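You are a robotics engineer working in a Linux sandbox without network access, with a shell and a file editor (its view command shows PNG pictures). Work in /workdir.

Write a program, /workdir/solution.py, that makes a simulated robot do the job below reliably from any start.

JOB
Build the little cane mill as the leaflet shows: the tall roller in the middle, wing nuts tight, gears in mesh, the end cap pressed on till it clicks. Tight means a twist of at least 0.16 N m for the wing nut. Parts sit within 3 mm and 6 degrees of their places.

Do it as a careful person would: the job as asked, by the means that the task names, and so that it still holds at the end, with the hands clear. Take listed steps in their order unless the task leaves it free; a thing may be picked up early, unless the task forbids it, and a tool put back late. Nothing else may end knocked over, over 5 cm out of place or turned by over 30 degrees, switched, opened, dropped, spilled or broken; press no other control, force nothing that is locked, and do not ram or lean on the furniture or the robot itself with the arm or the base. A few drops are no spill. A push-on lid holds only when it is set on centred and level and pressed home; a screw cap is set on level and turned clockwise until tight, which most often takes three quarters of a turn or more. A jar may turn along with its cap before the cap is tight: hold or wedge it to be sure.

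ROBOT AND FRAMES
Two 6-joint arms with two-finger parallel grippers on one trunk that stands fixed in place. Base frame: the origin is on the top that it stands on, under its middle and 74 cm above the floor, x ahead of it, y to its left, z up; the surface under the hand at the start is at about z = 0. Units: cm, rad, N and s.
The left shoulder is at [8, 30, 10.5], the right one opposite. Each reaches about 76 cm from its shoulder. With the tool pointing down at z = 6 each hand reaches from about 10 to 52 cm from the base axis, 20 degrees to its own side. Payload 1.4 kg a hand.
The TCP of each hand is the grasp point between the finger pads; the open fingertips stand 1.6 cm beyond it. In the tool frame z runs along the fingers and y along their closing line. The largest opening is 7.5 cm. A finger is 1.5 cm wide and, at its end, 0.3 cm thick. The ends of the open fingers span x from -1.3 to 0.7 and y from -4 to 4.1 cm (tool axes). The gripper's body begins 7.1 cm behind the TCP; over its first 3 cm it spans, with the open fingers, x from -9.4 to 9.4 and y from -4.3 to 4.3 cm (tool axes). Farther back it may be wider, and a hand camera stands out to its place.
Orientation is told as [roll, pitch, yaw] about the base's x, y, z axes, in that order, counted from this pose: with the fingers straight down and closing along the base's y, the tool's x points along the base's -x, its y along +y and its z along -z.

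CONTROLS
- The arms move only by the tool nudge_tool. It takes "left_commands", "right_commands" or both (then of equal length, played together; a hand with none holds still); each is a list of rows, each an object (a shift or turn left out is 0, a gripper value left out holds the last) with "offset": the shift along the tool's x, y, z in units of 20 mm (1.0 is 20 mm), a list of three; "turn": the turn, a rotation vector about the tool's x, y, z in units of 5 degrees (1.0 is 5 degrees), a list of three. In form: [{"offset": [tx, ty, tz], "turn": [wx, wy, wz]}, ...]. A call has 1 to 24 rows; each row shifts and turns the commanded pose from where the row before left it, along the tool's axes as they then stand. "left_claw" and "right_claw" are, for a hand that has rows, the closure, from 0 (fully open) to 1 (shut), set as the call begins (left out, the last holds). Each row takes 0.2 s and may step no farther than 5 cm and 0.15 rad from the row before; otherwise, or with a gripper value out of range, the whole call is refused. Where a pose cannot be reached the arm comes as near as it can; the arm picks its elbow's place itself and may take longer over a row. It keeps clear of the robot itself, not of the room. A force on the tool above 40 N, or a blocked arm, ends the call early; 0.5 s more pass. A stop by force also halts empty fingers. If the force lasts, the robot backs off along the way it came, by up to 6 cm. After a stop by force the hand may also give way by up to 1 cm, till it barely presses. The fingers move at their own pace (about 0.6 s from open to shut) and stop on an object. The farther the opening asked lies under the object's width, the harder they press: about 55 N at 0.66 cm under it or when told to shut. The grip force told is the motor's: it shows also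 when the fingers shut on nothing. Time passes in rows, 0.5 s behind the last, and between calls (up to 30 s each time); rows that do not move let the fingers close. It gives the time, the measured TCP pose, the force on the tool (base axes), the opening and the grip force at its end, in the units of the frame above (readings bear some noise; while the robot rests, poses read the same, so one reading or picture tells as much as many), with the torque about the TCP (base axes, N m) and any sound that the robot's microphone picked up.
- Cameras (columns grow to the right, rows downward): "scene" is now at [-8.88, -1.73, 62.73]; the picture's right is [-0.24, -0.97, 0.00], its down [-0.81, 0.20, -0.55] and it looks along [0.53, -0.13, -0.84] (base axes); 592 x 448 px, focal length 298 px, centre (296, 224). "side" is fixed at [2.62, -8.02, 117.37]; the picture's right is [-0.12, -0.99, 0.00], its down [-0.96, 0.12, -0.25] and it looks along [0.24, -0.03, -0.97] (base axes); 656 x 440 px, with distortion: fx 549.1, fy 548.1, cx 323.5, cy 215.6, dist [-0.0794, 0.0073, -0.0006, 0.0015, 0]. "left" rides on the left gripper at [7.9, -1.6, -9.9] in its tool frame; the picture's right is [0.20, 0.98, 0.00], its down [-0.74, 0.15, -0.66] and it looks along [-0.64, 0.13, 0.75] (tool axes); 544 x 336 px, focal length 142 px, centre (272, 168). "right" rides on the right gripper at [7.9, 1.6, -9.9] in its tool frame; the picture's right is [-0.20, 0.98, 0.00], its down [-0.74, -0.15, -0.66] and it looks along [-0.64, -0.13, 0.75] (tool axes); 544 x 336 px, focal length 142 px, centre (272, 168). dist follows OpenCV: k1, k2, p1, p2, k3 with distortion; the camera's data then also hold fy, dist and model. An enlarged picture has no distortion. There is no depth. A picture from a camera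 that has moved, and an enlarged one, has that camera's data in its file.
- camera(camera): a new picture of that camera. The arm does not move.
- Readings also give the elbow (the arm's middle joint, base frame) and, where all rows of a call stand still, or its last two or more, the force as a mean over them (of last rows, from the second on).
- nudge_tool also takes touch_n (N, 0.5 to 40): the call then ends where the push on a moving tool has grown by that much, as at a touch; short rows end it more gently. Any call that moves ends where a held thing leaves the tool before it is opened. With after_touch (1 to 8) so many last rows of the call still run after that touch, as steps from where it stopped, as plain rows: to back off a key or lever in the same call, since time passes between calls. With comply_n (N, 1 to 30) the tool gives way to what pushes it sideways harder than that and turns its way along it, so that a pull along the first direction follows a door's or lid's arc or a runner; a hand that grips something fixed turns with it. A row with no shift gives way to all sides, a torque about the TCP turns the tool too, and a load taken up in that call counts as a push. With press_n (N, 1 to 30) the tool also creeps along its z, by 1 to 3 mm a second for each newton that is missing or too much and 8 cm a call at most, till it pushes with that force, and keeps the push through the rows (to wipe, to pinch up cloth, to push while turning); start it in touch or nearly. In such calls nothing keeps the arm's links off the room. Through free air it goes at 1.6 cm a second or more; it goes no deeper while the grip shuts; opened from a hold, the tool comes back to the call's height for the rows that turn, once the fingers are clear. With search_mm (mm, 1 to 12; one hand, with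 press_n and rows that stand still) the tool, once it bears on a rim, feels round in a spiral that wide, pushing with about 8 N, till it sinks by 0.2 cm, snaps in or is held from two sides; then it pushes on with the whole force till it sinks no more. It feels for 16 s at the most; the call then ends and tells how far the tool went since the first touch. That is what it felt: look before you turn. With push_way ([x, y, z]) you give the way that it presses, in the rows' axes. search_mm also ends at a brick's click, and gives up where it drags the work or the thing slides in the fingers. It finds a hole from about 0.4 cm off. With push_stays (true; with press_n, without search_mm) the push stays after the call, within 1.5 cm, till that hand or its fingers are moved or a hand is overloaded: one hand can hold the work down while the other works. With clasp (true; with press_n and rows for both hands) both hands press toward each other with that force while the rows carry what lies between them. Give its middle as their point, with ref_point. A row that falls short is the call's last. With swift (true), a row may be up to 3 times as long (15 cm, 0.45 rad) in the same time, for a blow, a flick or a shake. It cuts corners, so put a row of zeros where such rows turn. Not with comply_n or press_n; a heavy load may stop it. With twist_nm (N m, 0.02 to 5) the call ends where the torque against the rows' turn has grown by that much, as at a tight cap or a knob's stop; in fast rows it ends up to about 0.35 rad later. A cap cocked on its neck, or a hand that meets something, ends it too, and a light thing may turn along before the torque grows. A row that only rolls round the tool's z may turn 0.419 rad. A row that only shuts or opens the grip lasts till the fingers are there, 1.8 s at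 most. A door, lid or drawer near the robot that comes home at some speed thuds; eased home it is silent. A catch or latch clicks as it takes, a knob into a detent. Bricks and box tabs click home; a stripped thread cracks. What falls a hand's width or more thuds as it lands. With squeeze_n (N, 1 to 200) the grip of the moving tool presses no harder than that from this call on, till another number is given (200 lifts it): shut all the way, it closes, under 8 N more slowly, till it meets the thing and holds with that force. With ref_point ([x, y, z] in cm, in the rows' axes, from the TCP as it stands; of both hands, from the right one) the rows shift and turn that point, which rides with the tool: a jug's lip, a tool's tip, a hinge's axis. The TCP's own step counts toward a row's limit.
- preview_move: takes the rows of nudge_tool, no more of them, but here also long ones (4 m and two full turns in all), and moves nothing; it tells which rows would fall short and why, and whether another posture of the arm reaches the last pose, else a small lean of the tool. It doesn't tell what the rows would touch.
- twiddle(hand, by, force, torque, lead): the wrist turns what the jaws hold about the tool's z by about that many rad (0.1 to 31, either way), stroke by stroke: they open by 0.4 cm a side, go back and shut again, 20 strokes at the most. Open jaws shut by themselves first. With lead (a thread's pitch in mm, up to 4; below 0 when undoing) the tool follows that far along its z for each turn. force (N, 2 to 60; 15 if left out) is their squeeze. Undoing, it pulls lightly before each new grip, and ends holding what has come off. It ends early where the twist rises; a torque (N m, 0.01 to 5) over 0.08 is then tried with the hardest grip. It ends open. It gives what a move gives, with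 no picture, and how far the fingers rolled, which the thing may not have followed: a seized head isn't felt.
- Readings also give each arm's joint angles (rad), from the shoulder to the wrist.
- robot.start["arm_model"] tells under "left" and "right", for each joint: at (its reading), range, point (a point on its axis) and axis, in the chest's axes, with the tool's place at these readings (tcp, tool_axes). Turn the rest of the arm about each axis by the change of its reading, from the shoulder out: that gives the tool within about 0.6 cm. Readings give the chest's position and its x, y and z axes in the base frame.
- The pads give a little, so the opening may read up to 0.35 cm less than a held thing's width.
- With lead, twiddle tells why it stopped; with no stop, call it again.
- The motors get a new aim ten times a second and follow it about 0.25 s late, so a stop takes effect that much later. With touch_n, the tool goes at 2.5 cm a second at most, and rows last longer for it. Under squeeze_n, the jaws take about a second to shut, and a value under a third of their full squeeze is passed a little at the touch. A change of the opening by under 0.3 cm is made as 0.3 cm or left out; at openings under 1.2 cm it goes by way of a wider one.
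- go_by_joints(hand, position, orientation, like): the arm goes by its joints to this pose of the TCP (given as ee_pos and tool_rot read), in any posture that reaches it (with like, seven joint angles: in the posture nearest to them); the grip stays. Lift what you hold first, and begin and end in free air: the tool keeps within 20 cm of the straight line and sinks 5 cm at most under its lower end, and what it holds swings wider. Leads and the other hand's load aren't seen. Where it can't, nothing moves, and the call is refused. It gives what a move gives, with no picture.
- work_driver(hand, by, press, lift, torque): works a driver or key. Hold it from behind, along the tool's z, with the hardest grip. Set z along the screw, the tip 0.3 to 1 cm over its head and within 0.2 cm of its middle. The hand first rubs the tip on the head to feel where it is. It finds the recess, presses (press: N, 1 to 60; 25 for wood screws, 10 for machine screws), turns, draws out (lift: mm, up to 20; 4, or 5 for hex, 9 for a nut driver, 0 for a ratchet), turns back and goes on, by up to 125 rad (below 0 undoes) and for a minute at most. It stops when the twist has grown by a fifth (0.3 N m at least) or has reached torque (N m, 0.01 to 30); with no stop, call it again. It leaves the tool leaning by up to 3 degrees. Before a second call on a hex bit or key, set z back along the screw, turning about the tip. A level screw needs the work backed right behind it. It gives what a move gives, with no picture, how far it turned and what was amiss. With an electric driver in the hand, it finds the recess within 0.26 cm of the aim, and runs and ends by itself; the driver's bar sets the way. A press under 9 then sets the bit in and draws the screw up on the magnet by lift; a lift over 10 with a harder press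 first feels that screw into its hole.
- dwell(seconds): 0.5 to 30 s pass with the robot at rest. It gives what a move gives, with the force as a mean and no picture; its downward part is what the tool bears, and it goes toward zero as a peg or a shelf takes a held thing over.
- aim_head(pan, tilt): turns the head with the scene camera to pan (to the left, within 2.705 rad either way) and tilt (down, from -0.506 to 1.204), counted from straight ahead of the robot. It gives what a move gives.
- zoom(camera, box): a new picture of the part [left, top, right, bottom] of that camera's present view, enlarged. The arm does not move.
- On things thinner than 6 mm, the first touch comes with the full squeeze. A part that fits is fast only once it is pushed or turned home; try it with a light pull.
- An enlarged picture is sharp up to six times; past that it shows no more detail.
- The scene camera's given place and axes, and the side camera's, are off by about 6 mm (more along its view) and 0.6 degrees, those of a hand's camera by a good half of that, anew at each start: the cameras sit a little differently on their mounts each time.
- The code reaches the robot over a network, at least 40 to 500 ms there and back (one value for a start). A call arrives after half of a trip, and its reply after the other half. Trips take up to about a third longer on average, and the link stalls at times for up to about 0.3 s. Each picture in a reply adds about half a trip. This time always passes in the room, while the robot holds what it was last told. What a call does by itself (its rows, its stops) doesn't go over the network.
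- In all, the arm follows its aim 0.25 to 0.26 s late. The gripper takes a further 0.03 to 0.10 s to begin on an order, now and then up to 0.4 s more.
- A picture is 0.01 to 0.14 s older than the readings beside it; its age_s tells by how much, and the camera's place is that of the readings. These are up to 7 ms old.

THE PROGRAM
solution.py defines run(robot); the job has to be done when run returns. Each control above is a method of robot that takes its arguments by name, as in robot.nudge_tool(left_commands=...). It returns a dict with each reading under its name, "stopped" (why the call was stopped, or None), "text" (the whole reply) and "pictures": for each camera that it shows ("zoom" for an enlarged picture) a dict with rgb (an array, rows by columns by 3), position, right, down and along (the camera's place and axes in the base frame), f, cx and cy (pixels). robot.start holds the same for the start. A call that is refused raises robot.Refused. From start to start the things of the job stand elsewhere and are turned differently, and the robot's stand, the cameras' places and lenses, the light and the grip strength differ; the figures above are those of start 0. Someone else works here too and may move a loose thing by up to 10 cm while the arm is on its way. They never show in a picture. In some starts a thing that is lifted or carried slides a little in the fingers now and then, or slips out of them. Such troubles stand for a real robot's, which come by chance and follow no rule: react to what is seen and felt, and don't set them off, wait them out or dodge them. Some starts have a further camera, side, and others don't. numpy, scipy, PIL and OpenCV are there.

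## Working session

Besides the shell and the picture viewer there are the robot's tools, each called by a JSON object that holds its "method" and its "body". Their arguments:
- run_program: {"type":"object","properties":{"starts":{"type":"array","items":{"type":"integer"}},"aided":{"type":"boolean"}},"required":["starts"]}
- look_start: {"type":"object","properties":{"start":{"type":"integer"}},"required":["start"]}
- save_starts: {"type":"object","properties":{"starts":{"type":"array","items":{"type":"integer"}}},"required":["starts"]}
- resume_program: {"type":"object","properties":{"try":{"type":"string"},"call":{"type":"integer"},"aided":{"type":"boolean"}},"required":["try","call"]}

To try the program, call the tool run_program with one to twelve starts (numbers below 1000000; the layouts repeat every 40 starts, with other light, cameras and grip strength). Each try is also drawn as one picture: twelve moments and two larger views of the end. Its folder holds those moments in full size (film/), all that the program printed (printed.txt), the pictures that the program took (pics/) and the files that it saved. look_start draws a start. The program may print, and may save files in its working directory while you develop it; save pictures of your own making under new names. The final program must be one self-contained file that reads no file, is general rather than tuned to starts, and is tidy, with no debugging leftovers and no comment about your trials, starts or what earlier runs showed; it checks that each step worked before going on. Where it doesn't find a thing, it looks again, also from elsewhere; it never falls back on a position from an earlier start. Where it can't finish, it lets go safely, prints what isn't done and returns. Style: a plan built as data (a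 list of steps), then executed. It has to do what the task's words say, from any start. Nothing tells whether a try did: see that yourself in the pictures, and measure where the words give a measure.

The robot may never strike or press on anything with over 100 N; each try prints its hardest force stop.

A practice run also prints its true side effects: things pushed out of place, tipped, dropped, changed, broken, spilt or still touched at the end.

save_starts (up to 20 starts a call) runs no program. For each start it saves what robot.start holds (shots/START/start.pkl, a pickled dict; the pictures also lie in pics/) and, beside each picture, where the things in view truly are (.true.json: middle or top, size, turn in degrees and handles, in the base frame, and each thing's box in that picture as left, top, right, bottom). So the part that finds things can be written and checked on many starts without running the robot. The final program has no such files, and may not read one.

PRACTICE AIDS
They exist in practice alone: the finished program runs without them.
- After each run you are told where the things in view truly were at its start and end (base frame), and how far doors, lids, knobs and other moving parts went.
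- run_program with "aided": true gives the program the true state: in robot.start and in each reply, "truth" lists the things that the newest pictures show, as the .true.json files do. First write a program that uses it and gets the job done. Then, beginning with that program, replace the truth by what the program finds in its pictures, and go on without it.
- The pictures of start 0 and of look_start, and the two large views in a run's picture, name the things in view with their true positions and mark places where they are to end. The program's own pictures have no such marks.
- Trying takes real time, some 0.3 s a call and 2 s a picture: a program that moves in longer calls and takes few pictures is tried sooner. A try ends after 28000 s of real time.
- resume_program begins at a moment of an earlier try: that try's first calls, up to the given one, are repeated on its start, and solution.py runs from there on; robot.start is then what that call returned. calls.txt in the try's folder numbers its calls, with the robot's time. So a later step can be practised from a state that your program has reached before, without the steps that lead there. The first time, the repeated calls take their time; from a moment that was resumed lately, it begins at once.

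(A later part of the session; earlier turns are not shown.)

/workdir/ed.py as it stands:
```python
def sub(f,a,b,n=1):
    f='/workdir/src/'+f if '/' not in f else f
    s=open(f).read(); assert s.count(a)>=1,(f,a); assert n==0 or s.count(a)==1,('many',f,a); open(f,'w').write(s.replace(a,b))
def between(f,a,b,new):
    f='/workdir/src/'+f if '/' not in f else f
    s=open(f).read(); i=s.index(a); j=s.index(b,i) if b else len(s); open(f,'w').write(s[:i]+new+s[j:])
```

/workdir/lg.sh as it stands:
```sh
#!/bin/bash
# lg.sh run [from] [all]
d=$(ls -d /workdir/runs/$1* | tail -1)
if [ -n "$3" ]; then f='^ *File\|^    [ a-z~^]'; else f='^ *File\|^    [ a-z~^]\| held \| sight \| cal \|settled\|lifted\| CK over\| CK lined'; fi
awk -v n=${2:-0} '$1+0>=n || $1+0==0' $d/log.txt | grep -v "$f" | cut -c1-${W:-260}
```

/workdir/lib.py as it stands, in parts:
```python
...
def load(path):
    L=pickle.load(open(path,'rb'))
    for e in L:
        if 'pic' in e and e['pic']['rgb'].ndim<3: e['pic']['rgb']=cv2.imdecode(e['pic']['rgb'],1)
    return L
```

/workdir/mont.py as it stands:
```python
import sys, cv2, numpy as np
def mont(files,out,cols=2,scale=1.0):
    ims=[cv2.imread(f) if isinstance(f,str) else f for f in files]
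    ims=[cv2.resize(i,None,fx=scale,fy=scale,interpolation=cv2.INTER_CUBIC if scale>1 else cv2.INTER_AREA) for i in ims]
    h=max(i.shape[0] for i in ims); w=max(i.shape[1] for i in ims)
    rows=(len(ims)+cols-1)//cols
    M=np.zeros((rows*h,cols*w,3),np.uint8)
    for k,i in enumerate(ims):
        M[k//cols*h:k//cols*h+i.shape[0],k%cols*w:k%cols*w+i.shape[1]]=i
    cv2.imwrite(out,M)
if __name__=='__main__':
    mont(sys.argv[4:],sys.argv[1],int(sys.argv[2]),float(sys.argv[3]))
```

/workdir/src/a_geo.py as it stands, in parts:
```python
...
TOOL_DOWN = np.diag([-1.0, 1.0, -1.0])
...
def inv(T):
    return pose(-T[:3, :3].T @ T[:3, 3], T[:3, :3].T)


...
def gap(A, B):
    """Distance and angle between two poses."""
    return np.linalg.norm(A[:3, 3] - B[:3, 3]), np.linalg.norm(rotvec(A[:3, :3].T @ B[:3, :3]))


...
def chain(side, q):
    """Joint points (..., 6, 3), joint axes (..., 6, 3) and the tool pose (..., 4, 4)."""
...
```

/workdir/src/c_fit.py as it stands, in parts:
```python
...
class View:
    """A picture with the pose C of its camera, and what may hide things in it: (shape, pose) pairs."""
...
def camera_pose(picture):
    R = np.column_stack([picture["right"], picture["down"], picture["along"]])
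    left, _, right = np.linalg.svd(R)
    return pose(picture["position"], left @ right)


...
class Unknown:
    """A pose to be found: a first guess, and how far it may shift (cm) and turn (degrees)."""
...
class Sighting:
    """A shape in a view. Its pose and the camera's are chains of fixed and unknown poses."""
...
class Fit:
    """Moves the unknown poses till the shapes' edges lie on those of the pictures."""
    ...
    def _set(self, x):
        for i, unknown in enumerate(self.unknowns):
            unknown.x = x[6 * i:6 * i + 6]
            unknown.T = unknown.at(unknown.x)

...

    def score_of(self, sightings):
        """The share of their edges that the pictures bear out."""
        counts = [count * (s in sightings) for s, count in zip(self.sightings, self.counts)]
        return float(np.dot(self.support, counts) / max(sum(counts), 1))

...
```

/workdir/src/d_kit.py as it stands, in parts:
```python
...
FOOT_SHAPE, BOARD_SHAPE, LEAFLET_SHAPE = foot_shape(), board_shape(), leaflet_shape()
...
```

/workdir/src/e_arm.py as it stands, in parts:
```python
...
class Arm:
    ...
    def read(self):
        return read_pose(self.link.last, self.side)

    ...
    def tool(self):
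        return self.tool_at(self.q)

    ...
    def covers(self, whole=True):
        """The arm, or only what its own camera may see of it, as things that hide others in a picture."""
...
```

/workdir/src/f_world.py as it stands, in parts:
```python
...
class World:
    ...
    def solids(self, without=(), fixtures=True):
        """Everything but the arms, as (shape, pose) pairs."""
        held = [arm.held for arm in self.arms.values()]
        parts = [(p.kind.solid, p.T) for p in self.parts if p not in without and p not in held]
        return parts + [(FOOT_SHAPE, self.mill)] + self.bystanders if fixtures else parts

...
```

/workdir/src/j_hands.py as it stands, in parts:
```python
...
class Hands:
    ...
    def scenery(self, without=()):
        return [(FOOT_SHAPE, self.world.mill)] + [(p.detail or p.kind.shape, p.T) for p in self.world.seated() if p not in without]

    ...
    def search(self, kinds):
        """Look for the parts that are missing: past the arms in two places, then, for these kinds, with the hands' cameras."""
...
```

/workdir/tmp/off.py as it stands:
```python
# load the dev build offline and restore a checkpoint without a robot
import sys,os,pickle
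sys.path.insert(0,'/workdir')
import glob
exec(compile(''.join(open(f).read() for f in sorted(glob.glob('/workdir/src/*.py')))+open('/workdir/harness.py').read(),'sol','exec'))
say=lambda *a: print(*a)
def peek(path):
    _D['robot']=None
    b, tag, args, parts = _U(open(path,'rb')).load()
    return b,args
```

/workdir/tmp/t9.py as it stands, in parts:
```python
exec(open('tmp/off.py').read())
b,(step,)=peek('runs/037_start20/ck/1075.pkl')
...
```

View /workdir/tmp/m2.png

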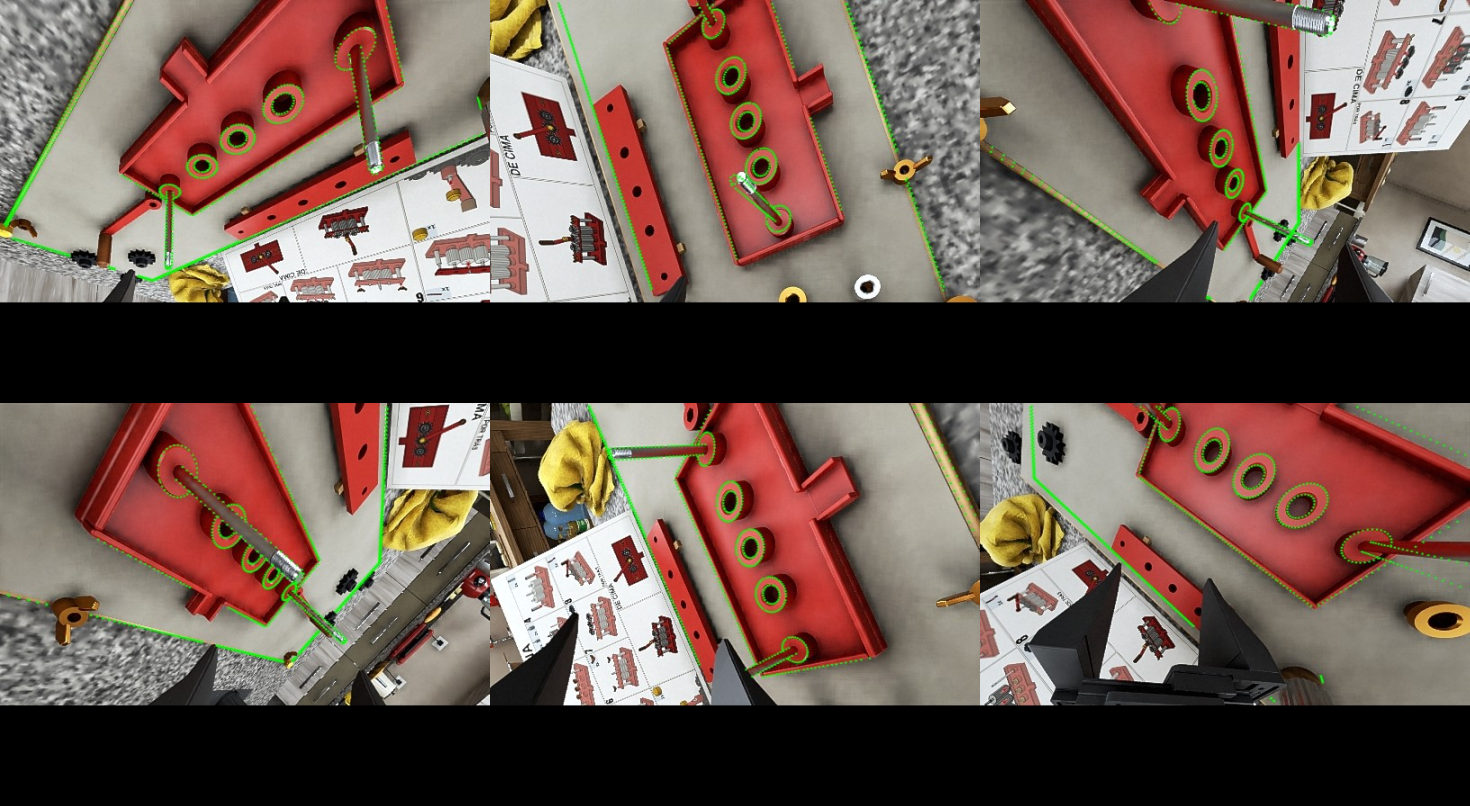

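```bash
cd /workdir && python3 mont.py tmp/m.png 1 0.75 runs/041_start117/dbg/0460_held.jpg; W=200 ./lg.sh 041_start110 330 all | grep -v "still" | awk '$1<462' | tail -62 | cut -c1-190
```

```text
 360  750    down 0 [-0.03 -0.01  0.01] [ 0.01 -0.04  0.1 ] [1.8, -4.5, -3.2] 
 361  757    down 3 [-0.02  0.04 -0.16] [0.01 0.3  0.07] [-2.9, 6.7, -7.1] 
 363  768 opened [ 0.05 -0.   -0.01] [0.13 0.   0.09]
 367  771 seen side roller [0.57 0.51] [0.57 0.63 0.  ] [393, 121, 0] place [-0.05  0.02  0.01] [-0.22  0.   -0.  ] tool [0.08 0.05 0.17] 0.7
 368  772 TRUE [([32.4, -16.9, 8.5], -62.0, 0), ([32.4, -12.0, 10.2], -143.0, 0), ([46.5, 17.0, 7.2], -90.0, 0)]
 368  772 CK step put in the left roller
 370  774 mill 0.66 [398, 77] [-0.02 -0.    0.  ] -0.09
 370  775 route put in the left roller left 1.4 [14.05 29.01  5.96] tilt 0 w 4.7 lean 30 [0.   0.44 7.68]
 374  781 sight side roller [0.52 0.6  0.49] [392, 217, 62] part [0.   0.01 0.03] tool [ 0.03 -0.09 -0.02]
 379  785 at grip None [ 0.01 -0.06  0.07] open 6.37/6.40 [0.5, -1.1, 0.8]
 380  790 gripped 4.58 of 4.65 54.6 [-0.4, 0.7, -0.5]
 381  799 lifted [0.1, 1.3, -5.2] 4.58 [-0.06 -0.07  3.01] [-0.16  0.08  0.28 -0.19 -0.14 -0.04]
 384  801 held side roller [0.52 0.  ] [0.52 0.6  0.47] [303, 191, 72] place [ 0.01  0.04 -0.13] [ 0.24 -0.03  0.05] tool [ 0.02  0.18 -0.06] 0.3
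 386  807 CK over put in the left roller
 390  812 held side roller [0.44 0.47] [0.37 0.47 0.54 0.43] [104, 305, 107, 31] place [ 0.03  0.   -0.04] [ 0.12 -0.05  0.01] tool [-0.04 -0.02 -0.07] 0.5
 390  812   off [-0.07  0.19  0.93] [ 0.61  0.25 -0.  ]
 397  820 held side roller [0.45 0.48] [0.38 0.48 0.52 0.34] [104, 305, 105, 31] place [ 0. -0. -0.] [-0.06 -0.01 -0.  ] tool [-0.02 -0.03 -0.02] 0.1
 397  820   off [-0.02 -0.01  0.29] [-0.15  0.02  0.  ]
 397  820 CK lined
 398  822    down 0 [ 0.04 -0.08  1.75] [-0.26 -0.05 -0.  ] [0.3, -1.1, -3.3] 
 399  825    down 0 [0.09 0.   0.61] [-0.06  0.1   0.06] [-4.6, 5.3, -6.4] 
 400  828    down 0 [ 0.1  -0.07  0.12] [-0.15 -0.02  0.06] [0.7, 0.4, -2.4] 
 401  832    down 3 [-0.02 -0.03 -0.07] [ 0.28 -0.07 -0.13] [3.7, -3.4, 2.6] 
 403  843 opened [0.07 0.08 0.01] [ 0.05  0.34 -0.2 ]
 407  847 seen side roller [0.47 0.48] [0.47 0.58 0.33] [392, 147, 25] place [0.14 0.01 0.04] [0.31 0.33 0.  ] tool [ 0.01 -0.03  0.15] 0.3
 408  849 TRUE [([32.4, -16.9, 8.5], -62.0, 0), ([32.4, -12.0, 10.2], -143.0, 0), ([32.6, -7.0, 8.5], -150.0, 0)]
 408  849 CK step put on the right spacer
 410  850 mill 0.64 [375, 292] [-0.01 -0.01 -0.  ] -0.09
 410  857 route put on the right spacer right 1.2 [-5.48 20.    3.65] tilt 0 w 1.8 lean 30 [0.   0.44 6.18]
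 418  876 sight spacer [0.65 0.59 0.  ] [272, 96, 0] part [-0.01 -0.   -0.02] tool [-0.04 -0.01  0.05]
 422  880 at grip None [-0.15  0.06 -0.03] open 3.60/3.60 [-0.4, 0.2, 1.3]
 423  884 gripped 1.65 of 1.80 55.2 [0.9, 0.7, 0.9]
 424  891 lifted [0.1, -1.4, -3.5] 1.65 [-0.16 -0.15  2.97] [0.1  0.12 0.15 0.35 0.05 0.09]
 428  896 held spacer [0.64 0.  ] [0.64 0.79 0.  ] [169, 73, 0] place [ 0.12 -0.   -0.02] [ 0.21 -0.12 -0.01] tool [ 0.02 -0.06 -0.04] 0.0
 429  904 CK over put on the right spacer
 433  909 held spacer [0.55 0.4 ] [0.7  0.47 0.86 0.  ] [101, 174, 125, 0] place [ 0.06  0.01 -0.07] [-0.65  0.14  0.  ] tool [ 0.16 -0.07  0.06] 0.5
 433  909   off [ 0.04 -0.11  0.99] [-0.36 -0.63  0.  ]
 439  918 held spacer [0.53 0.41] [0.61 0.48 0.84 0.  ] [102, 176, 130, 0] place [0.01 0.   0.02] [-0.37  0.15 -0.  ] tool [ 0.06  0.04 -0.03] 0.2
 439  918   off [-0.02 -0.04  0.23] [-0.21  0.06  0.  ]
 439  918 CK lined
 440  922    down 0 [ 0.07 -0.02 10.05] [-0.2  -0.27  0.  ] [0.5, -0.2, 0.1] 
 441  930    down 0 [ 0.08 -0.05  8.97] [-0.37 -0.56 -0.08] [2.4, 0.0, 0.5] 
 442  937    down 0 [ 0.08 -0.08  7.84] [-0.37 -0.56 -0.19] [1.9, 0.1, 0.3] 
 443  944    down 0 [ 0.11 -0.08  6.74] [-0.37 -0.56 -0.19] [2.2, 0.1, 0.5] 
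 444  950    down 0 [0.09 0.01 5.64] [-0.32 -0.54 -0.05] [3.3, 0.3, 0.9] 
 445  957    down 0 [ 0.13 -0.15  4.49] [-0.37 -0.56 -0.25] [2.0, 1.3, 0.7] 
 446  965    down 0 [ 0.14 -0.13  3.4 ] [-0.28 -0.53 -0.2 ] [3.3, 1.0, 1.1] 
 447  972    down 0 [ 0.11 -0.12  2.28] [-0.4  -0.45 -0.19] [0.5, 0.0, 0.7] 
 448  979    down 0 [ 0.12 -0.03  1.19] [-0.4  -0.44 -0.19] [0.9, -0.4, -0.3] 
 449  986    down 0 [ 0.12 -0.08  0.05] [-0.45 -0.46 -0.22] [3.3, 0.2, 1.1] 
 450  991    down 3 [ 0.11 -0.04 -0.02] [-0.51 -0.42 -0.14] [-2.4, -2.0, 5.4] 
 452  997 opened [-0.12  0.08 -0.04] [ 0.38 -0.35 -0.35]
 456 1000 seen spacer [0.52 0.41] [0.52 0.67 0.48] [238, 148, 11] place [ 0.08 -0.09  0.05] [-0.06  0.02  0.  ] tool [-0.03  0.14 -0.03] 0.3
 457 1001 TRUE [([27.1, 16.0, 5.0], -88.0, 0), ([32.5, -22.9, 7.6], -132.0, 0)]
 457 1001 CK step put on the left spacer
 459 1003 mill 0.68 [272, 291] [-0.02  0.   -0.  ] -0.04
 459 1009 route put on the left spacer left 10.4 [-2.97 11.94  6.29] tilt 87 w 1.8 lean 43 [0.   1.01 2.9 ]
```

View /workdir/tmp/m.png

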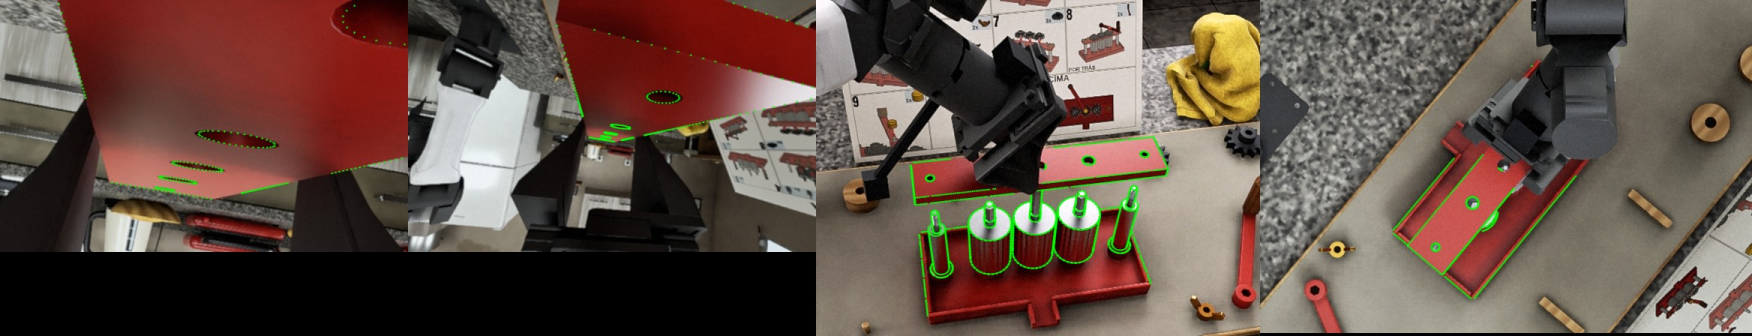

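```bash
cd /workdir && df -h . | tail -1; du -sh runs; ls runs/041_start80/pics | sed -n '1,6p;100,110p'; cat runs/041_start80/pics/0*87*json 2>/dev/null | head -c 700; echo; W=170 ./lg.sh 041_start110 0 | head -36; grep -n "sight spacer" runs/041_start110/log.txt | cut -c1-200
```

```text
/dev/vda        252G  5.4G   76G   7% /
3.7G	runs
000_left.json
000_left.png
000_right.json
000_right.png
000_scene.json
000_scene.png
059_zoom.png
060_zoom.json
060_zoom.png
061_zoom.json
061_zoom.png
062_zoom.json
062_zoom.png
063_zoom.json
063_zoom.png
065_zoom.json
065_zoom.png
{"position": [35.37, 10.3, 16.72], "right": [0.9872, -0.0646, 0.146], "down": [-0.1273, 0.2328, 0.9641], "along": [-0.0964, -0.9704, 0.2216], "f": 323.6, "cx": 306.7, "cy": 381.0, "age_s": 0.137}
  27   42    [14.9  0.1  1.2] bridge score 0.82 worth 142.3 [14.97 -0.01  1.36] 0
  29   49    [  5.  -28.7   1.2] crank score 0.55 worth 27.7 [  5.04 -29.86   3.56] 1
  31   67    [ 6.8 40.   1.2] bush score 0.63 worth 20.3 [ 6.99 40.07  1.14] 0
  33   85    [10.7 16.9  1.2] bush score 0.64 worth 20.3 [10.99 17.09  1.16] 0
  35  107    [-1.  28.3  1.2] bush score 0.53 worth 14.5 [-1.2  28.79  1.12] 0
  37  123    [-13.9 -31.7   0. ] wing nut score 0.57 worth 17.8 [-13.5  -30.73  -0.23] 1
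  39  141    [-11.5 -21.5   1.2] wing nut score 0.54 worth 13.6 [-11.09 -22.51   0.95] 1
  41  147    [ 23.9 -28.4   0. ] end cap score 0.19 worth 4.9 [ 24.65 -28.61   0.1 ] 91
  43  151    [ -1.9 -44.6   0. ] end cap score 0.62 worth 16.8 [ -2.43 -43.46   0.77] 1
  45  174    [20.3 25.6  5.9] king roller score 0.36 worth 12.8 [20.34 25.51  7.54] 0
  47  185    [14.  28.9  5.9] side roller score 0.43 worth 15.9 [14.05 29.01  5.96] 0
  49  199    [21.2 40.3  4.7] side roller score 0.44 worth 17.0 [21.37 40.31  4.68] 0
  51  214    [-4.6 15.7  5.9] king roller score 0.11 worth -10.1 [-1.89 14.92  3.16] 101
  53  220    [-0.4 15.7  5.9] king roller score 0.16 worth -5.7 [ 0.5  14.92  2.16] 100
  55  224    [-5.2 11.2  5.9] king roller score 0.20 worth -2.9 [-4.11 11.84  2.54] 83
  57  228    [  5.9  -26.3    2.34] king roller score 0.11 worth -11.5 [  7.33 -25.52   2.63] 103
  59  232    [26.3  22.6   1.14] king roller score 0.18 worth -3.1 [26.51 22.95  1.1 ] 102
  61  235    [24.2 18.7  4.7] king roller score 0.30 worth 7.4 [22.88 15.48  2.57] 90
  63  239    [-28.   33.1   0. ] gear score 0.10 worth 31.2 [-28.17  33.2   -0.06] 1
  65  242    [  6.5 -45.8   0. ] gear score 0.55 worth 46.1 [  6.55 -45.32   0.88] 18
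  67  246    [ 13.1 -24.2   1.2] gear score 0.62 worth 21.4 [ 14.68 -24.9    1.26] 0
  69  250    [-7.6 -4.1  1.2] gear score 0.13 worth -3.3 [-7.81 -3.93  1.47] 142
  71  253    [ 15.2 -40.7   1.2] gear score 0.62 worth 30.2 [ 16.55 -42.87   1.31] 0
  73  258    [-5.5  19.9   3.75] spacer score 0.58 worth 14.7 [-5.48 20.    3.65] 0
  75  263    [-8.5 -5.6  0.9] spacer score 0.33 worth 3.4 [-6.69 -4.9   1.69] 90
  77  264    [  2.6 -32.3   0.9] spacer score 0.29 worth 2.4 [  4.29 -31.14   0.83] 91
  79  266    [-5.8 17.5  0.9] spacer score 0.13 worth -3.7 [-3.99 17.32  0.51] 89
  81  268    [  4.4 -25.4   0.9] spacer score 0.24 worth -3.0 [  6.36 -25.8    0.65] 88
  83  270    [11.3 19.6  0.9] spacer score 0.16 worth -1.6 [12.75 18.61  1.42] 89
  85  272    [-0.7  12.7   3.75] spacer score 0.34 worth 5.2 [-2.97 11.94  6.29] 87
  87  274    [15.2 17.2  0.9] spacer score 0.18 worth -1.1 [14.29 16.27  1.26] 88
  89  276    [-5.5  12.7   3.75] spacer score 0.15 worth -2.0 [-6.6  10.79  1.47] 87
  89  276 CK surveyed
 105  304 errors [-0.9  -0.28 -0.24  0.32 -1.73  0.01  0.02  0.37  0.12 -0.91  0.05 -0.87  1.08  1.53 -0.67  0.8   0.74  0.03  0.45 -0.13  0.05]
 124  338 errors [-1.13 -0.47 -0.46 -0.22 -1.36 -0.04 -0.09  0.28 -0.18 -0.97 -0.17  0.08 -0.14  0.53  1.96  0.32 -0.16 -0.03  0.51  0.39  0.04]
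 124  338 CK step put in the middle bush
187: 418  876 sight spacer [0.65 0.59 0.  ] [272, 96, 0] part [-0.01 -0.   -0.02] tool [-0.04 -0.01  0.05]
215: 467 1024 sight spacer [0.28 0.   0.  ] [273, 0, 0] part [-0.   -0.04 -0.21] tool [0.02 0.46 0.86]
```

```bash
cd /workdir && for s in 81 83 89; do echo == $s; grep "route\|TROUBLE\|END" runs/041_start$s/log.txt | cut -c1-130 | awk '/tilt [1-9][0-9]|TROUBLE|END|crank/'; done; echo; cat runs/041_start{81,83,89,110,117}/log.txt | grep " held \| seen " | python3 -c "
import sys,re,collections,numpy as np
d=collections.defaultdict(list)
for l in sys.stdin:
    m=re.search(r'(held|seen) (.*?) \[(.*?)\].*tool \[(.*?)\]',l); a,b=map(float,m[3].split())
    if b>0: d[m[1]+' '+m[2]].append((a,b,np.linalg.norm(list(map(float,m[4].split())))))
for k,v in d.items():
    v=np.array(v); print('%-18s'%k,len(v),np.percentile(v[:,0],[0,10,50]).round(2),np.percentile(v[:,1],[0,10,50]).round(2),np.percentile(v[:,2],[50,90,100]).round(2))
"
```

```text
== 81
 174  514 route put in the left bush left 9.8 [25.09 44.03 -0.02] tilt 71 w 2.8 lean 9 [ 0.   -0.65  2.26]
 201  581 route put in the left bush left 2.9 [ 2.   40.    1.21] tilt 72 w 2.8 lean 52 [ 0.   -0.42  3.18]
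 337  900 route put in the left roller left 10.7 [24.26 33.79  1.53] tilt 101 w 4.7 lean 29 [ 0.   -0.1   4.97]
 363  961 route put in the left roller right 4.9 [-18.     4.     1.14] tilt 90 w 4.7 lean 30 [ 0.   -1.15  7.31]
 860 2995 TROUBLE the gear doesn't go down 
 989 3363 route put on the crank right 2.4 [  0.04 -37.32   3.5 ] tilt 0 w 1.5 lean 25 [1.59 0.   2.  ]
1074 3742 END
== 83
 880 2335 route put on the crank right 2.8 [  4.31 -35.19   3.59] tilt 1 w 1.5 lean 20 [1.71 0.   1.79]
 969 2631 END
== 89
 854 2370 route put on the crank right 8.5 [  0.8  -26.16   3.61] tilt 0 w 1.5 lean 20 [ 3.5  -0.    2.05]
 951 2705 END

held bush          35 [0.51 0.52 0.56] [0.42 0.47 0.54] [0.11 0.21 0.24]
seen bush          15 [0.48 0.53 0.61] [0.46 0.49 0.56] [0.09 0.16 0.22]
held king roller   14 [0.42 0.42 0.46] [0.35 0.39 0.46] [0.11 0.2  0.22]
seen king roller   5 [0.45 0.46 0.49] [0.52 0.52 0.55] [0.14 0.17 0.18]
held side roller   27 [0.42 0.44 0.48] [0.43 0.46 0.48] [0.1  0.2  0.31]
seen side roller   10 [0.47 0.47 0.56] [0.46 0.48 0.52] [0.21 0.29 0.33]
held spacer        19 [0.53 0.55 0.58] [0.4  0.43 0.46] [0.08 0.2  0.31]
seen spacer        9 [0.52 0.55 0.58] [0.41 0.43 0.48] [0.12 0.15 0.16]
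held bridge        12 [0.57 0.58 0.6 ] [0.39 0.42 0.62] [0.12 0.17 0.21]
seen bridge        3 [0.56 0.57 0.6 ] [0.4  0.42 0.51] [0.12 0.12 0.12]
held wing nut      13 [0.42 0.43 0.51] [0.52 0.52 0.55] [0.12 0.22 0.25]
seen wing nut      18 [0.41 0.45 0.5 ] [0.54 0.54 0.57] [0.11 0.18 0.21]
held gear          22 [0.44 0.46 0.48] [0.4  0.44 0.49] [0.07 0.15 0.16]
seen gear          9 [0.48 0.5  0.55] [0.45 0.45 0.49] [0.05 0.12 0.15]
held crank         7 [0.45 0.47 0.5 ] [0.47 0.48 0.51] [0.1  0.17 0.17]
seen crank         3 [0.49 0.5  0.54] [0.44 0.44 0.44] [0.1  0.11 0.11]
held end cap       6 [0.53 0.54 0.57] [0.41 0.41 0.41] [0.14 0.18 0.19]
seen end cap       3 [0.59 0.59 0.6 ] [0.38 0.39 0.42] [0.07 0.12 0.14]
```

```bash
cd /workdir
cat > tmp/rep.py <<'E'
# helpers to replay saved pictures
import json
def picture(run,n):
    p=json.load(open('%s/pics/%03d_zoom.json'%(run,n))); p['rgb']=cv2.imread('%s/pics/%03d_zoom.png'%(run,n))[...,::-1].copy(); return p
def put_arm(arm,p,opening=7.5):
    T=camera_pose(p)@inv(arm.drawn_mount)
    arm.link.last=dict(arm.link.last); arm.link.last[arm.side+'_ee_pos']=T[:3,3]
    arm.link.last[arm.side+'_tool_rot']=Rotation.from_matrix(T[:3,:3]@TOOL_DOWN.T).as_euler('xyz'); arm.link.last[arm.side+'_grip_width']=opening
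def cal_calls(run,side):
    return sorted({int(l.split()[0]) for l in open(run+'/log.txt') if ' cal '+side in l})
E
cat > tmp/c1.py <<'E'
exec(open('tmp/off.py').read()); exec(open('tmp/rep.py').read())
import time
for s,side in ((106,'left'),(80,'right'),(80,'left'),(117,'right')):
    run='runs/041_start%d'%s
    b,_=peek(sorted(glob.glob(run+'/ck/*'))[0]); arm=b.world.arms[side]
    for n in cal_calls(run,side):
        p=picture(run,n); put_arm(arm,p); view=View(p,arm.tool@arm.mount,side,arm.covers(False)); wrist=arm.chain(arm.q)[0][4]
        out=[]; t=time.time()
        for seed in range(6):
            camera=Unknown(view.C,1.3,4.0,about=wrist)
            fit=Fit([Sighting(view,shape,[T],[camera],b.world.solids(fixtures=False)) for shape,T in b.scenery()+[(BOARD_SHAPE,np.eye(4))]],[camera])
            fit.rng=np.random.default_rng(seed); fit.run((1.0,0.7,0.4,0.2,0.05,0,0))
            out.append((fit.score,fit.support,camera.T))
        best=max(out,key=lambda o:o[0])
        print(s,side,n,'%.1fs'%((time.time()-t)/6),' '.join('%.2f/%.2f(%.1f)'%(o[1][0],o[1][1],gap(o[2],best[2])[0]) for o in out))
E
export OMP_NUM_THREADS=1 OPENBLAS_NUM_THREADS=1; python3 tmp/c1.py
```

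```text
106 left 60 0.1s 0.02/0.00(0.1) 0.04/0.00(0.0) 0.02/0.00(0.1) 0.02/0.00(0.1) 0.02/0.00(0.1) 0.04/0.00(0.0)
106 left 62 0.0s 0.00/0.00(0.0) 0.00/0.00(0.0) 0.00/0.00(0.0) 0.00/0.00(0.0) 0.00/0.00(0.0) 0.00/0.00(0.0)
106 left 66 0.1s 0.00/0.66(0.0) 0.00/0.65(0.0) 0.00/0.65(0.0) 0.00/0.63(0.2) 0.00/0.65(0.0) 0.00/0.65(0.1)Traceback (most recent call last):
  File "/workdir/tmp/c1.py", line 7, in <module>
    p=picture(run,n); put_arm(arm,p); view=View(p,arm.tool@arm.mount,side,arm.covers(False)); wrist=arm.chain(arm.q)[0][4]
  File "<string>", line 4, in picture
FileNotFoundError: [Errno 2] No such file or directory: 'runs/041_start106/pics/068_zoom.json'
```

```bash
cd /workdir && sed -n '1,8p;56,64p' runs/041_start106/calls.txt | cut -c1-160; ls runs/041_start106/pics | grep png | sed -n '1,12p;56,72p' | tr '\n' ' '; ls runs/041_start106/pics | grep -c png; grep -c zoom runs/041_start106/calls.txt
```

```text
1 1.4 s nudge_tool
2 5.5 s nudge_tool
3 6.9 s nudge_tool
4 12.1 s nudge_tool
5 12.2 s zoom
6 12.4 s zoom
7 12.7 s zoom
8 12.9 s zoom
56 69.9 s zoom
57 70.2 s zoom
58 76.4 s nudge_tool
59 77.2 s nudge_tool
60 77.3 s zoom
61 81.8 s nudge_tool
62 82.0 s zoom
63 87.9 s nudge_tool
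64 90.0 s nudge_tool
000_left.png 000_right.png 000_scene.png 000_side.png 007_zoom.png 008_zoom.png 009_zoom.png 010_zoom.png 011_zoom.png 012_zoom.png 013_zoom.png 014_zoom.png 066_zoom.png 067_zoom.png 071_zoom.png 074_zoom.png 079_zoom.png 082_zoom.png 085_zoom.png 088_zoom.png 096_zoom.png 1000_zoom.png 1001_zoom.png 1002_zoom.png 1003_zoom.png 1004_zoom.png 1005_zoom.png 1006_zoom.png 1007_zoom.png 785
777
```

```bash
cd /workdir && python3 - <<'E'
from ed import *
sub('/workdir/tmp/rep.py',"""    p=json.load(open('%s/pics/%03d_zoom.json'%(run,n))); p['rgb']=cv2.imread('%s/pics/%03d_zoom.png'%(run,n))[...,::-1].copy(); return p""",
"""    calls=[int(l.split()[0]) for l in open(run+'/calls.txt') if l.split()[-1]=='zoom']
    pics=sorted(glob.glob(run+'/pics/*_zoom.png'),key=lambda f:int(os.path.basename(f).split('_')[0])); f=pics[calls.index(n)]
    p=json.load(open(f[:-3]+'json')); p['rgb']=cv2.imread(f)[...,::-1].copy(); return p""")
E
export OMP_NUM_THREADS=1 OPENBLAS_NUM_THREADS=1; python3 tmp/c1.py
```

```text
106 left 60 0.3s 0.64/0.51(0.0) 0.63/0.51(0.0) 0.63/0.51(0.0) 0.63/0.51(0.0) 0.63/0.51(0.0) 0.63/0.51(0.0)
106 left 62 0.2s 0.71/0.66(0.0) 0.53/0.52(1.2) 0.53/0.52(1.2) 0.71/0.66(0.0) 0.71/0.66(0.0) 0.71/0.65(0.0)
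106 left 66 0.2s 0.30/0.32(2.4) 0.30/0.32(2.5) 0.33/0.30(2.7) 0.59/0.41(0.0) 0.35/0.28(2.9) 0.31/0.29(2.5)
106 left 68 0.2s 0.58/0.54(0.0) 0.59/0.54(0.0) 0.58/0.54(0.0) 0.58/0.54(0.0) 0.58/0.54(0.0) 0.59/0.54(0.0)
106 left 70 0.2s 0.65/0.54(0.0) 0.65/0.54(0.0) 0.65/0.54(0.0) 0.65/0.54(0.0) 0.65/0.54(0.0) 0.65/0.54(0.0)
106 left 73 0.2s 0.73/0.61(0.0) 0.73/0.61(0.0) 0.73/0.61(0.0) 0.73/0.61(0.0) 0.73/0.61(0.0) 0.74/0.61(0.0)
80 right 87 0.2s 0.44/0.27(0.2) 0.44/0.27(0.2) 0.44/0.28(0.0) 0.44/0.27(0.2) 0.44/0.27(0.2) 0.44/0.28(0.0)
80 right 89 0.2s 0.67/0.60(0.0) 0.49/0.50(1.6) 0.49/0.50(1.6) 0.49/0.50(1.6) 0.67/0.60(0.0) 0.67/0.60(0.0)
80 right 93 0.2s 0.72/0.62(0.0) 0.72/0.62(0.0) 0.72/0.62(0.0) 0.72/0.62(0.0) 0.72/0.62(0.0) 0.72/0.62(0.0)
80 right 96 0.2s 0.52/0.48(0.0) 0.52/0.48(0.0) 0.52/0.48(0.0) 0.52/0.48(0.0) 0.52/0.48(0.0) 0.52/0.48(0.0)
80 right 99 0.2s 0.74/0.52(0.0) 0.65/0.47(0.5) 0.74/0.52(0.0) 0.74/0.52(0.0) 0.74/0.52(0.0) 0.74/0.52(0.0)
80 right 101 0.1s 0.62/0.54(0.0) 0.62/0.54(0.0) 0.62/0.54(0.0) 0.62/0.54(0.0) 0.62/0.54(0.0) 0.62/0.54(0.0)
80 left 71 0.2s 0.60/0.52(0.0) 0.60/0.52(0.0) 0.60/0.52(0.0) 0.60/0.52(0.0) 0.60/0.52(0.0) 0.60/0.52(0.0)
80 left 73 0.2s 0.19/0.49(0.0) 0.20/0.46(2.9) 0.17/0.48(0.4) 0.19/0.49(0.0) 0.20/0.46(2.9) 0.20/0.46(2.9)
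80 left 75 0.2s 0.69/0.54(0.0) 0.69/0.54(0.0) 0.69/0.54(0.0) 0.69/0.54(0.0) 0.69/0.54(0.0) 0.69/0.54(0.0)
80 left 77 0.2s 0.65/0.55(0.0) 0.51/0.51(0.6) 0.51/0.51(0.6) 0.51/0.51(0.6) 0.65/0.55(0.0) 0.65/0.55(0.0)
80 left 80 0.1s 0.44/0.48(0.0) 0.45/0.48(0.0) 0.44/0.48(0.0) 0.44/0.48(0.0) 0.44/0.48(0.0) 0.44/0.48(0.0)
80 left 82 0.2s 0.68/0.53(0.0) 0.68/0.53(0.0) 0.68/0.53(0.0) 0.68/0.53(0.0) 0.68/0.53(0.0) 0.68/0.53(0.0)
117 right 81 0.2s 0.67/0.51(0.0) 0.67/0.51(0.0) 0.67/0.51(0.0) 0.67/0.51(0.0) 0.64/0.52(0.7) 0.67/0.51(0.0)
117 right 84 0.2s 0.59/0.47(0.0) 0.21/0.35(2.2) 0.28/0.38(1.8) 0.60/0.45(0.2) 0.18/0.33(2.1) 0.18/0.33(2.1)
117 right 87 0.2s 0.76/0.74(0.0) 0.76/0.74(0.0) 0.76/0.74(0.0) 0.76/0.74(0.0) 0.76/0.74(0.0) 0.76/0.74(0.0)
117 right 90 0.2s 0.56/0.51(0.0) 0.56/0.51(0.0) 0.56/0.51(0.0) 0.56/0.51(0.0) 0.56/0.51(0.0) 0.56/0.51(0.0)
117 right 93 0.2s 0.71/0.53(0.0) 0.71/0.53(0.0) 0.71/0.53(0.0) 0.71/0.53(0.0) 0.71/0.53(0.0) 0.71/0.53(0.0)
117 right 96 0.2s 0.68/0.52(0.0) 0.68/0.52(0.0) 0.68/0.52(0.0) 0.68/0.52(0.0) 0.68/0.52(0.0) 0.68/0.52(0.0)
```

```bash
cd /workdir && python3 - <<'E'
from ed import *
sub('c_fit.py','''    def score_of(self, sightings):''','''    def hunt(self, scales, tries, enough=1.0):
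        """Run from ever new starts, round the first guess and round the best fit so far, and keep the best."""
        first, best = self.x, (-np.inf,)
        for attempt in range(tries):
            jump = self.rng.standard_normal(len(first)) * scales[0]
            self.x = first + 0.8 * jump * bool(attempt) if attempt % 2 == 0 else best[1] + 0.4 * jump
            self._set(self.x)
            self.run(scales)
            merit = self.score - 0.002 * (self.x ** 2).sum()
            if merit > best[0]:
                best = (merit, self.x, self.cov, self.support, list(self.counts))
            if best[0] > enough:
                break
        _, self.x, self.cov, self.support, self.counts = best
        self._set(self.x)
        return self

    def score_of(self, sightings):''')
E
cat > tmp/c1.py <<'E'
exec(open('tmp/off.py').read()); exec(open('tmp/rep.py').read())
import time
for s in map(int,sys.argv[1:]):
  for side in ('left','right'):
    run='runs/041_start%d'%s
    b,_=peek(sorted(glob.glob(run+'/ck/*'))[0]); arm=b.world.arms[side]
    for n in cal_calls(run,side):
        p=picture(run,n); put_arm(arm,p); view=View(p,arm.tool@arm.mount,side,arm.covers(False)); wrist=arm.chain(arm.q)[0][4]
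        out=[]; t=time.time()
        for seed in range(3):
            camera=Unknown(view.C,1.2,3.5,about=wrist)
            fit=Fit([Sighting(view,shape,[T],[camera],b.world.solids(fixtures=False)) for shape,T in b.scenery()+[(BOARD_SHAPE,np.eye(4))]],[camera])
            fit.rng=np.random.default_rng(seed); fit.hunt((1.0,0.5,0.2,0.05,0,0),10)
            out.append((fit.score,fit.support,camera.T))
        best=max(out,key=lambda o:o[0])
        if max(gap(o[2],best[2])[0] for o in out)>0.15 or best[0]<0.5: print(s,side,n,'%.1fs'%((time.time()-t)/3),' '.join('%.2f/%.2f(%.1f)'%(o[1][0],o[1][1],gap(o[2],best[2])[0]) for o in out),flush=True)
E
export OMP_NUM_THREADS=1 OPENBLAS_NUM_THREADS=1; python3 tmp/c1.py 80 81 82 83 > tmp/a.txt & python3 tmp/c1.py 89 106 110 117 > tmp/b.txt; wait; cat tmp/a.txt tmp/b.txt
```

```text
80 left 80 1.6s 0.45/0.48(0.0) 0.45/0.48(0.0) 0.45/0.48(0.0)
81 left 63 1.7s 0.54/0.43(0.0) 0.54/0.43(0.0) 0.54/0.43(0.0)
81 left 65 1.4s 0.54/0.36(0.0) 0.54/0.36(0.0) 0.54/0.36(0.0)
81 left 67 1.6s 0.36/0.46(1.0) 0.64/0.51(0.0) 0.64/0.51(0.0)
81 left 69 1.5s 0.55/0.34(0.0) 0.54/0.34(0.0) 0.54/0.34(0.0)
81 right 80 1.4s 0.65/0.58(0.0) 0.65/0.58(0.0) 0.58/0.54(0.7)
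81 right 83 1.7s 0.57/0.42(0.0) 0.57/0.42(0.0) 0.57/0.42(0.0)
82 left 73 1.4s 0.57/0.39(0.0) 0.57/0.39(0.0) 0.57/0.39(0.0)
82 right 88 1.8s 0.52/0.38(0.0) 0.52/0.38(0.0) 0.52/0.39(0.0)
83 left 65 1.7s 0.56/0.40(0.0) 0.56/0.40(0.0) 0.56/0.40(0.0)
83 left 74 1.6s 0.55/0.36(0.0) 0.55/0.36(0.0) 0.54/0.37(0.3)
83 right 87 2.0s 0.51/0.37(0.0) 0.51/0.37(0.0) 0.51/0.37(0.0)
89 left 69 1.7s 0.50/0.41(0.0) 0.50/0.41(0.0) 0.50/0.41(0.0)
89 left 71 1.6s 0.52/0.35(0.0) 0.52/0.35(0.0) 0.52/0.35(0.0)
89 right 86 1.5s 0.65/0.56(1.4) 0.64/0.56(1.4) 0.73/0.62(0.0)
106 left 60 1.8s 0.64/0.51(0.0) 0.63/0.51(0.4) 0.63/0.51(0.4)
106 right 87 1.6s 0.49/0.33(0.0) 0.49/0.33(0.0) 0.49/0.34(0.0)
110 left 93 1.7s 0.53/0.45(0.0) 0.53/0.45(0.0) 0.53/0.45(0.0)
110 left 97 1.7s 0.47/0.41(0.0) 0.47/0.41(0.0) 0.47/0.41(0.0)
110 left 99 1.5s 0.48/0.33(0.0) 0.48/0.33(0.0) 0.48/0.33(0.0)
110 right 113 2.1s 0.53/0.38(0.0) 0.53/0.38(0.0) 0.53/0.38(0.0)
117 left 66 1.6s 0.55/0.43(0.0) 0.55/0.43(0.0) 0.55/0.43(0.0)
117 left 68 1.5s 0.53/0.34(0.0) 0.53/0.34(0.0) 0.53/0.34(0.0)
117 left 70 2.2s 0.42/0.47(1.0) 0.61/0.50(0.0) 0.50/0.50(0.4)
117 left 72 1.5s 0.51/0.30(0.0) 0.50/0.31(0.1) 0.51/0.30(0.0)
117 left 74 1.8s 0.50/0.42(0.0) 0.50/0.42(0.0) 0.50/0.42(0.0)
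117 right 84 1.6s 0.60/0.47(0.0) 0.61/0.44(0.3) 0.59/0.46(0.4)
117 right 87 1.4s 0.76/0.74(0.0) 0.76/0.74(0.0) 0.67/0.67(0.7)
117 right 90 1.6s 0.56/0.51(0.2) 0.58/0.52(0.0) 0.58/0.52(0.0)
```

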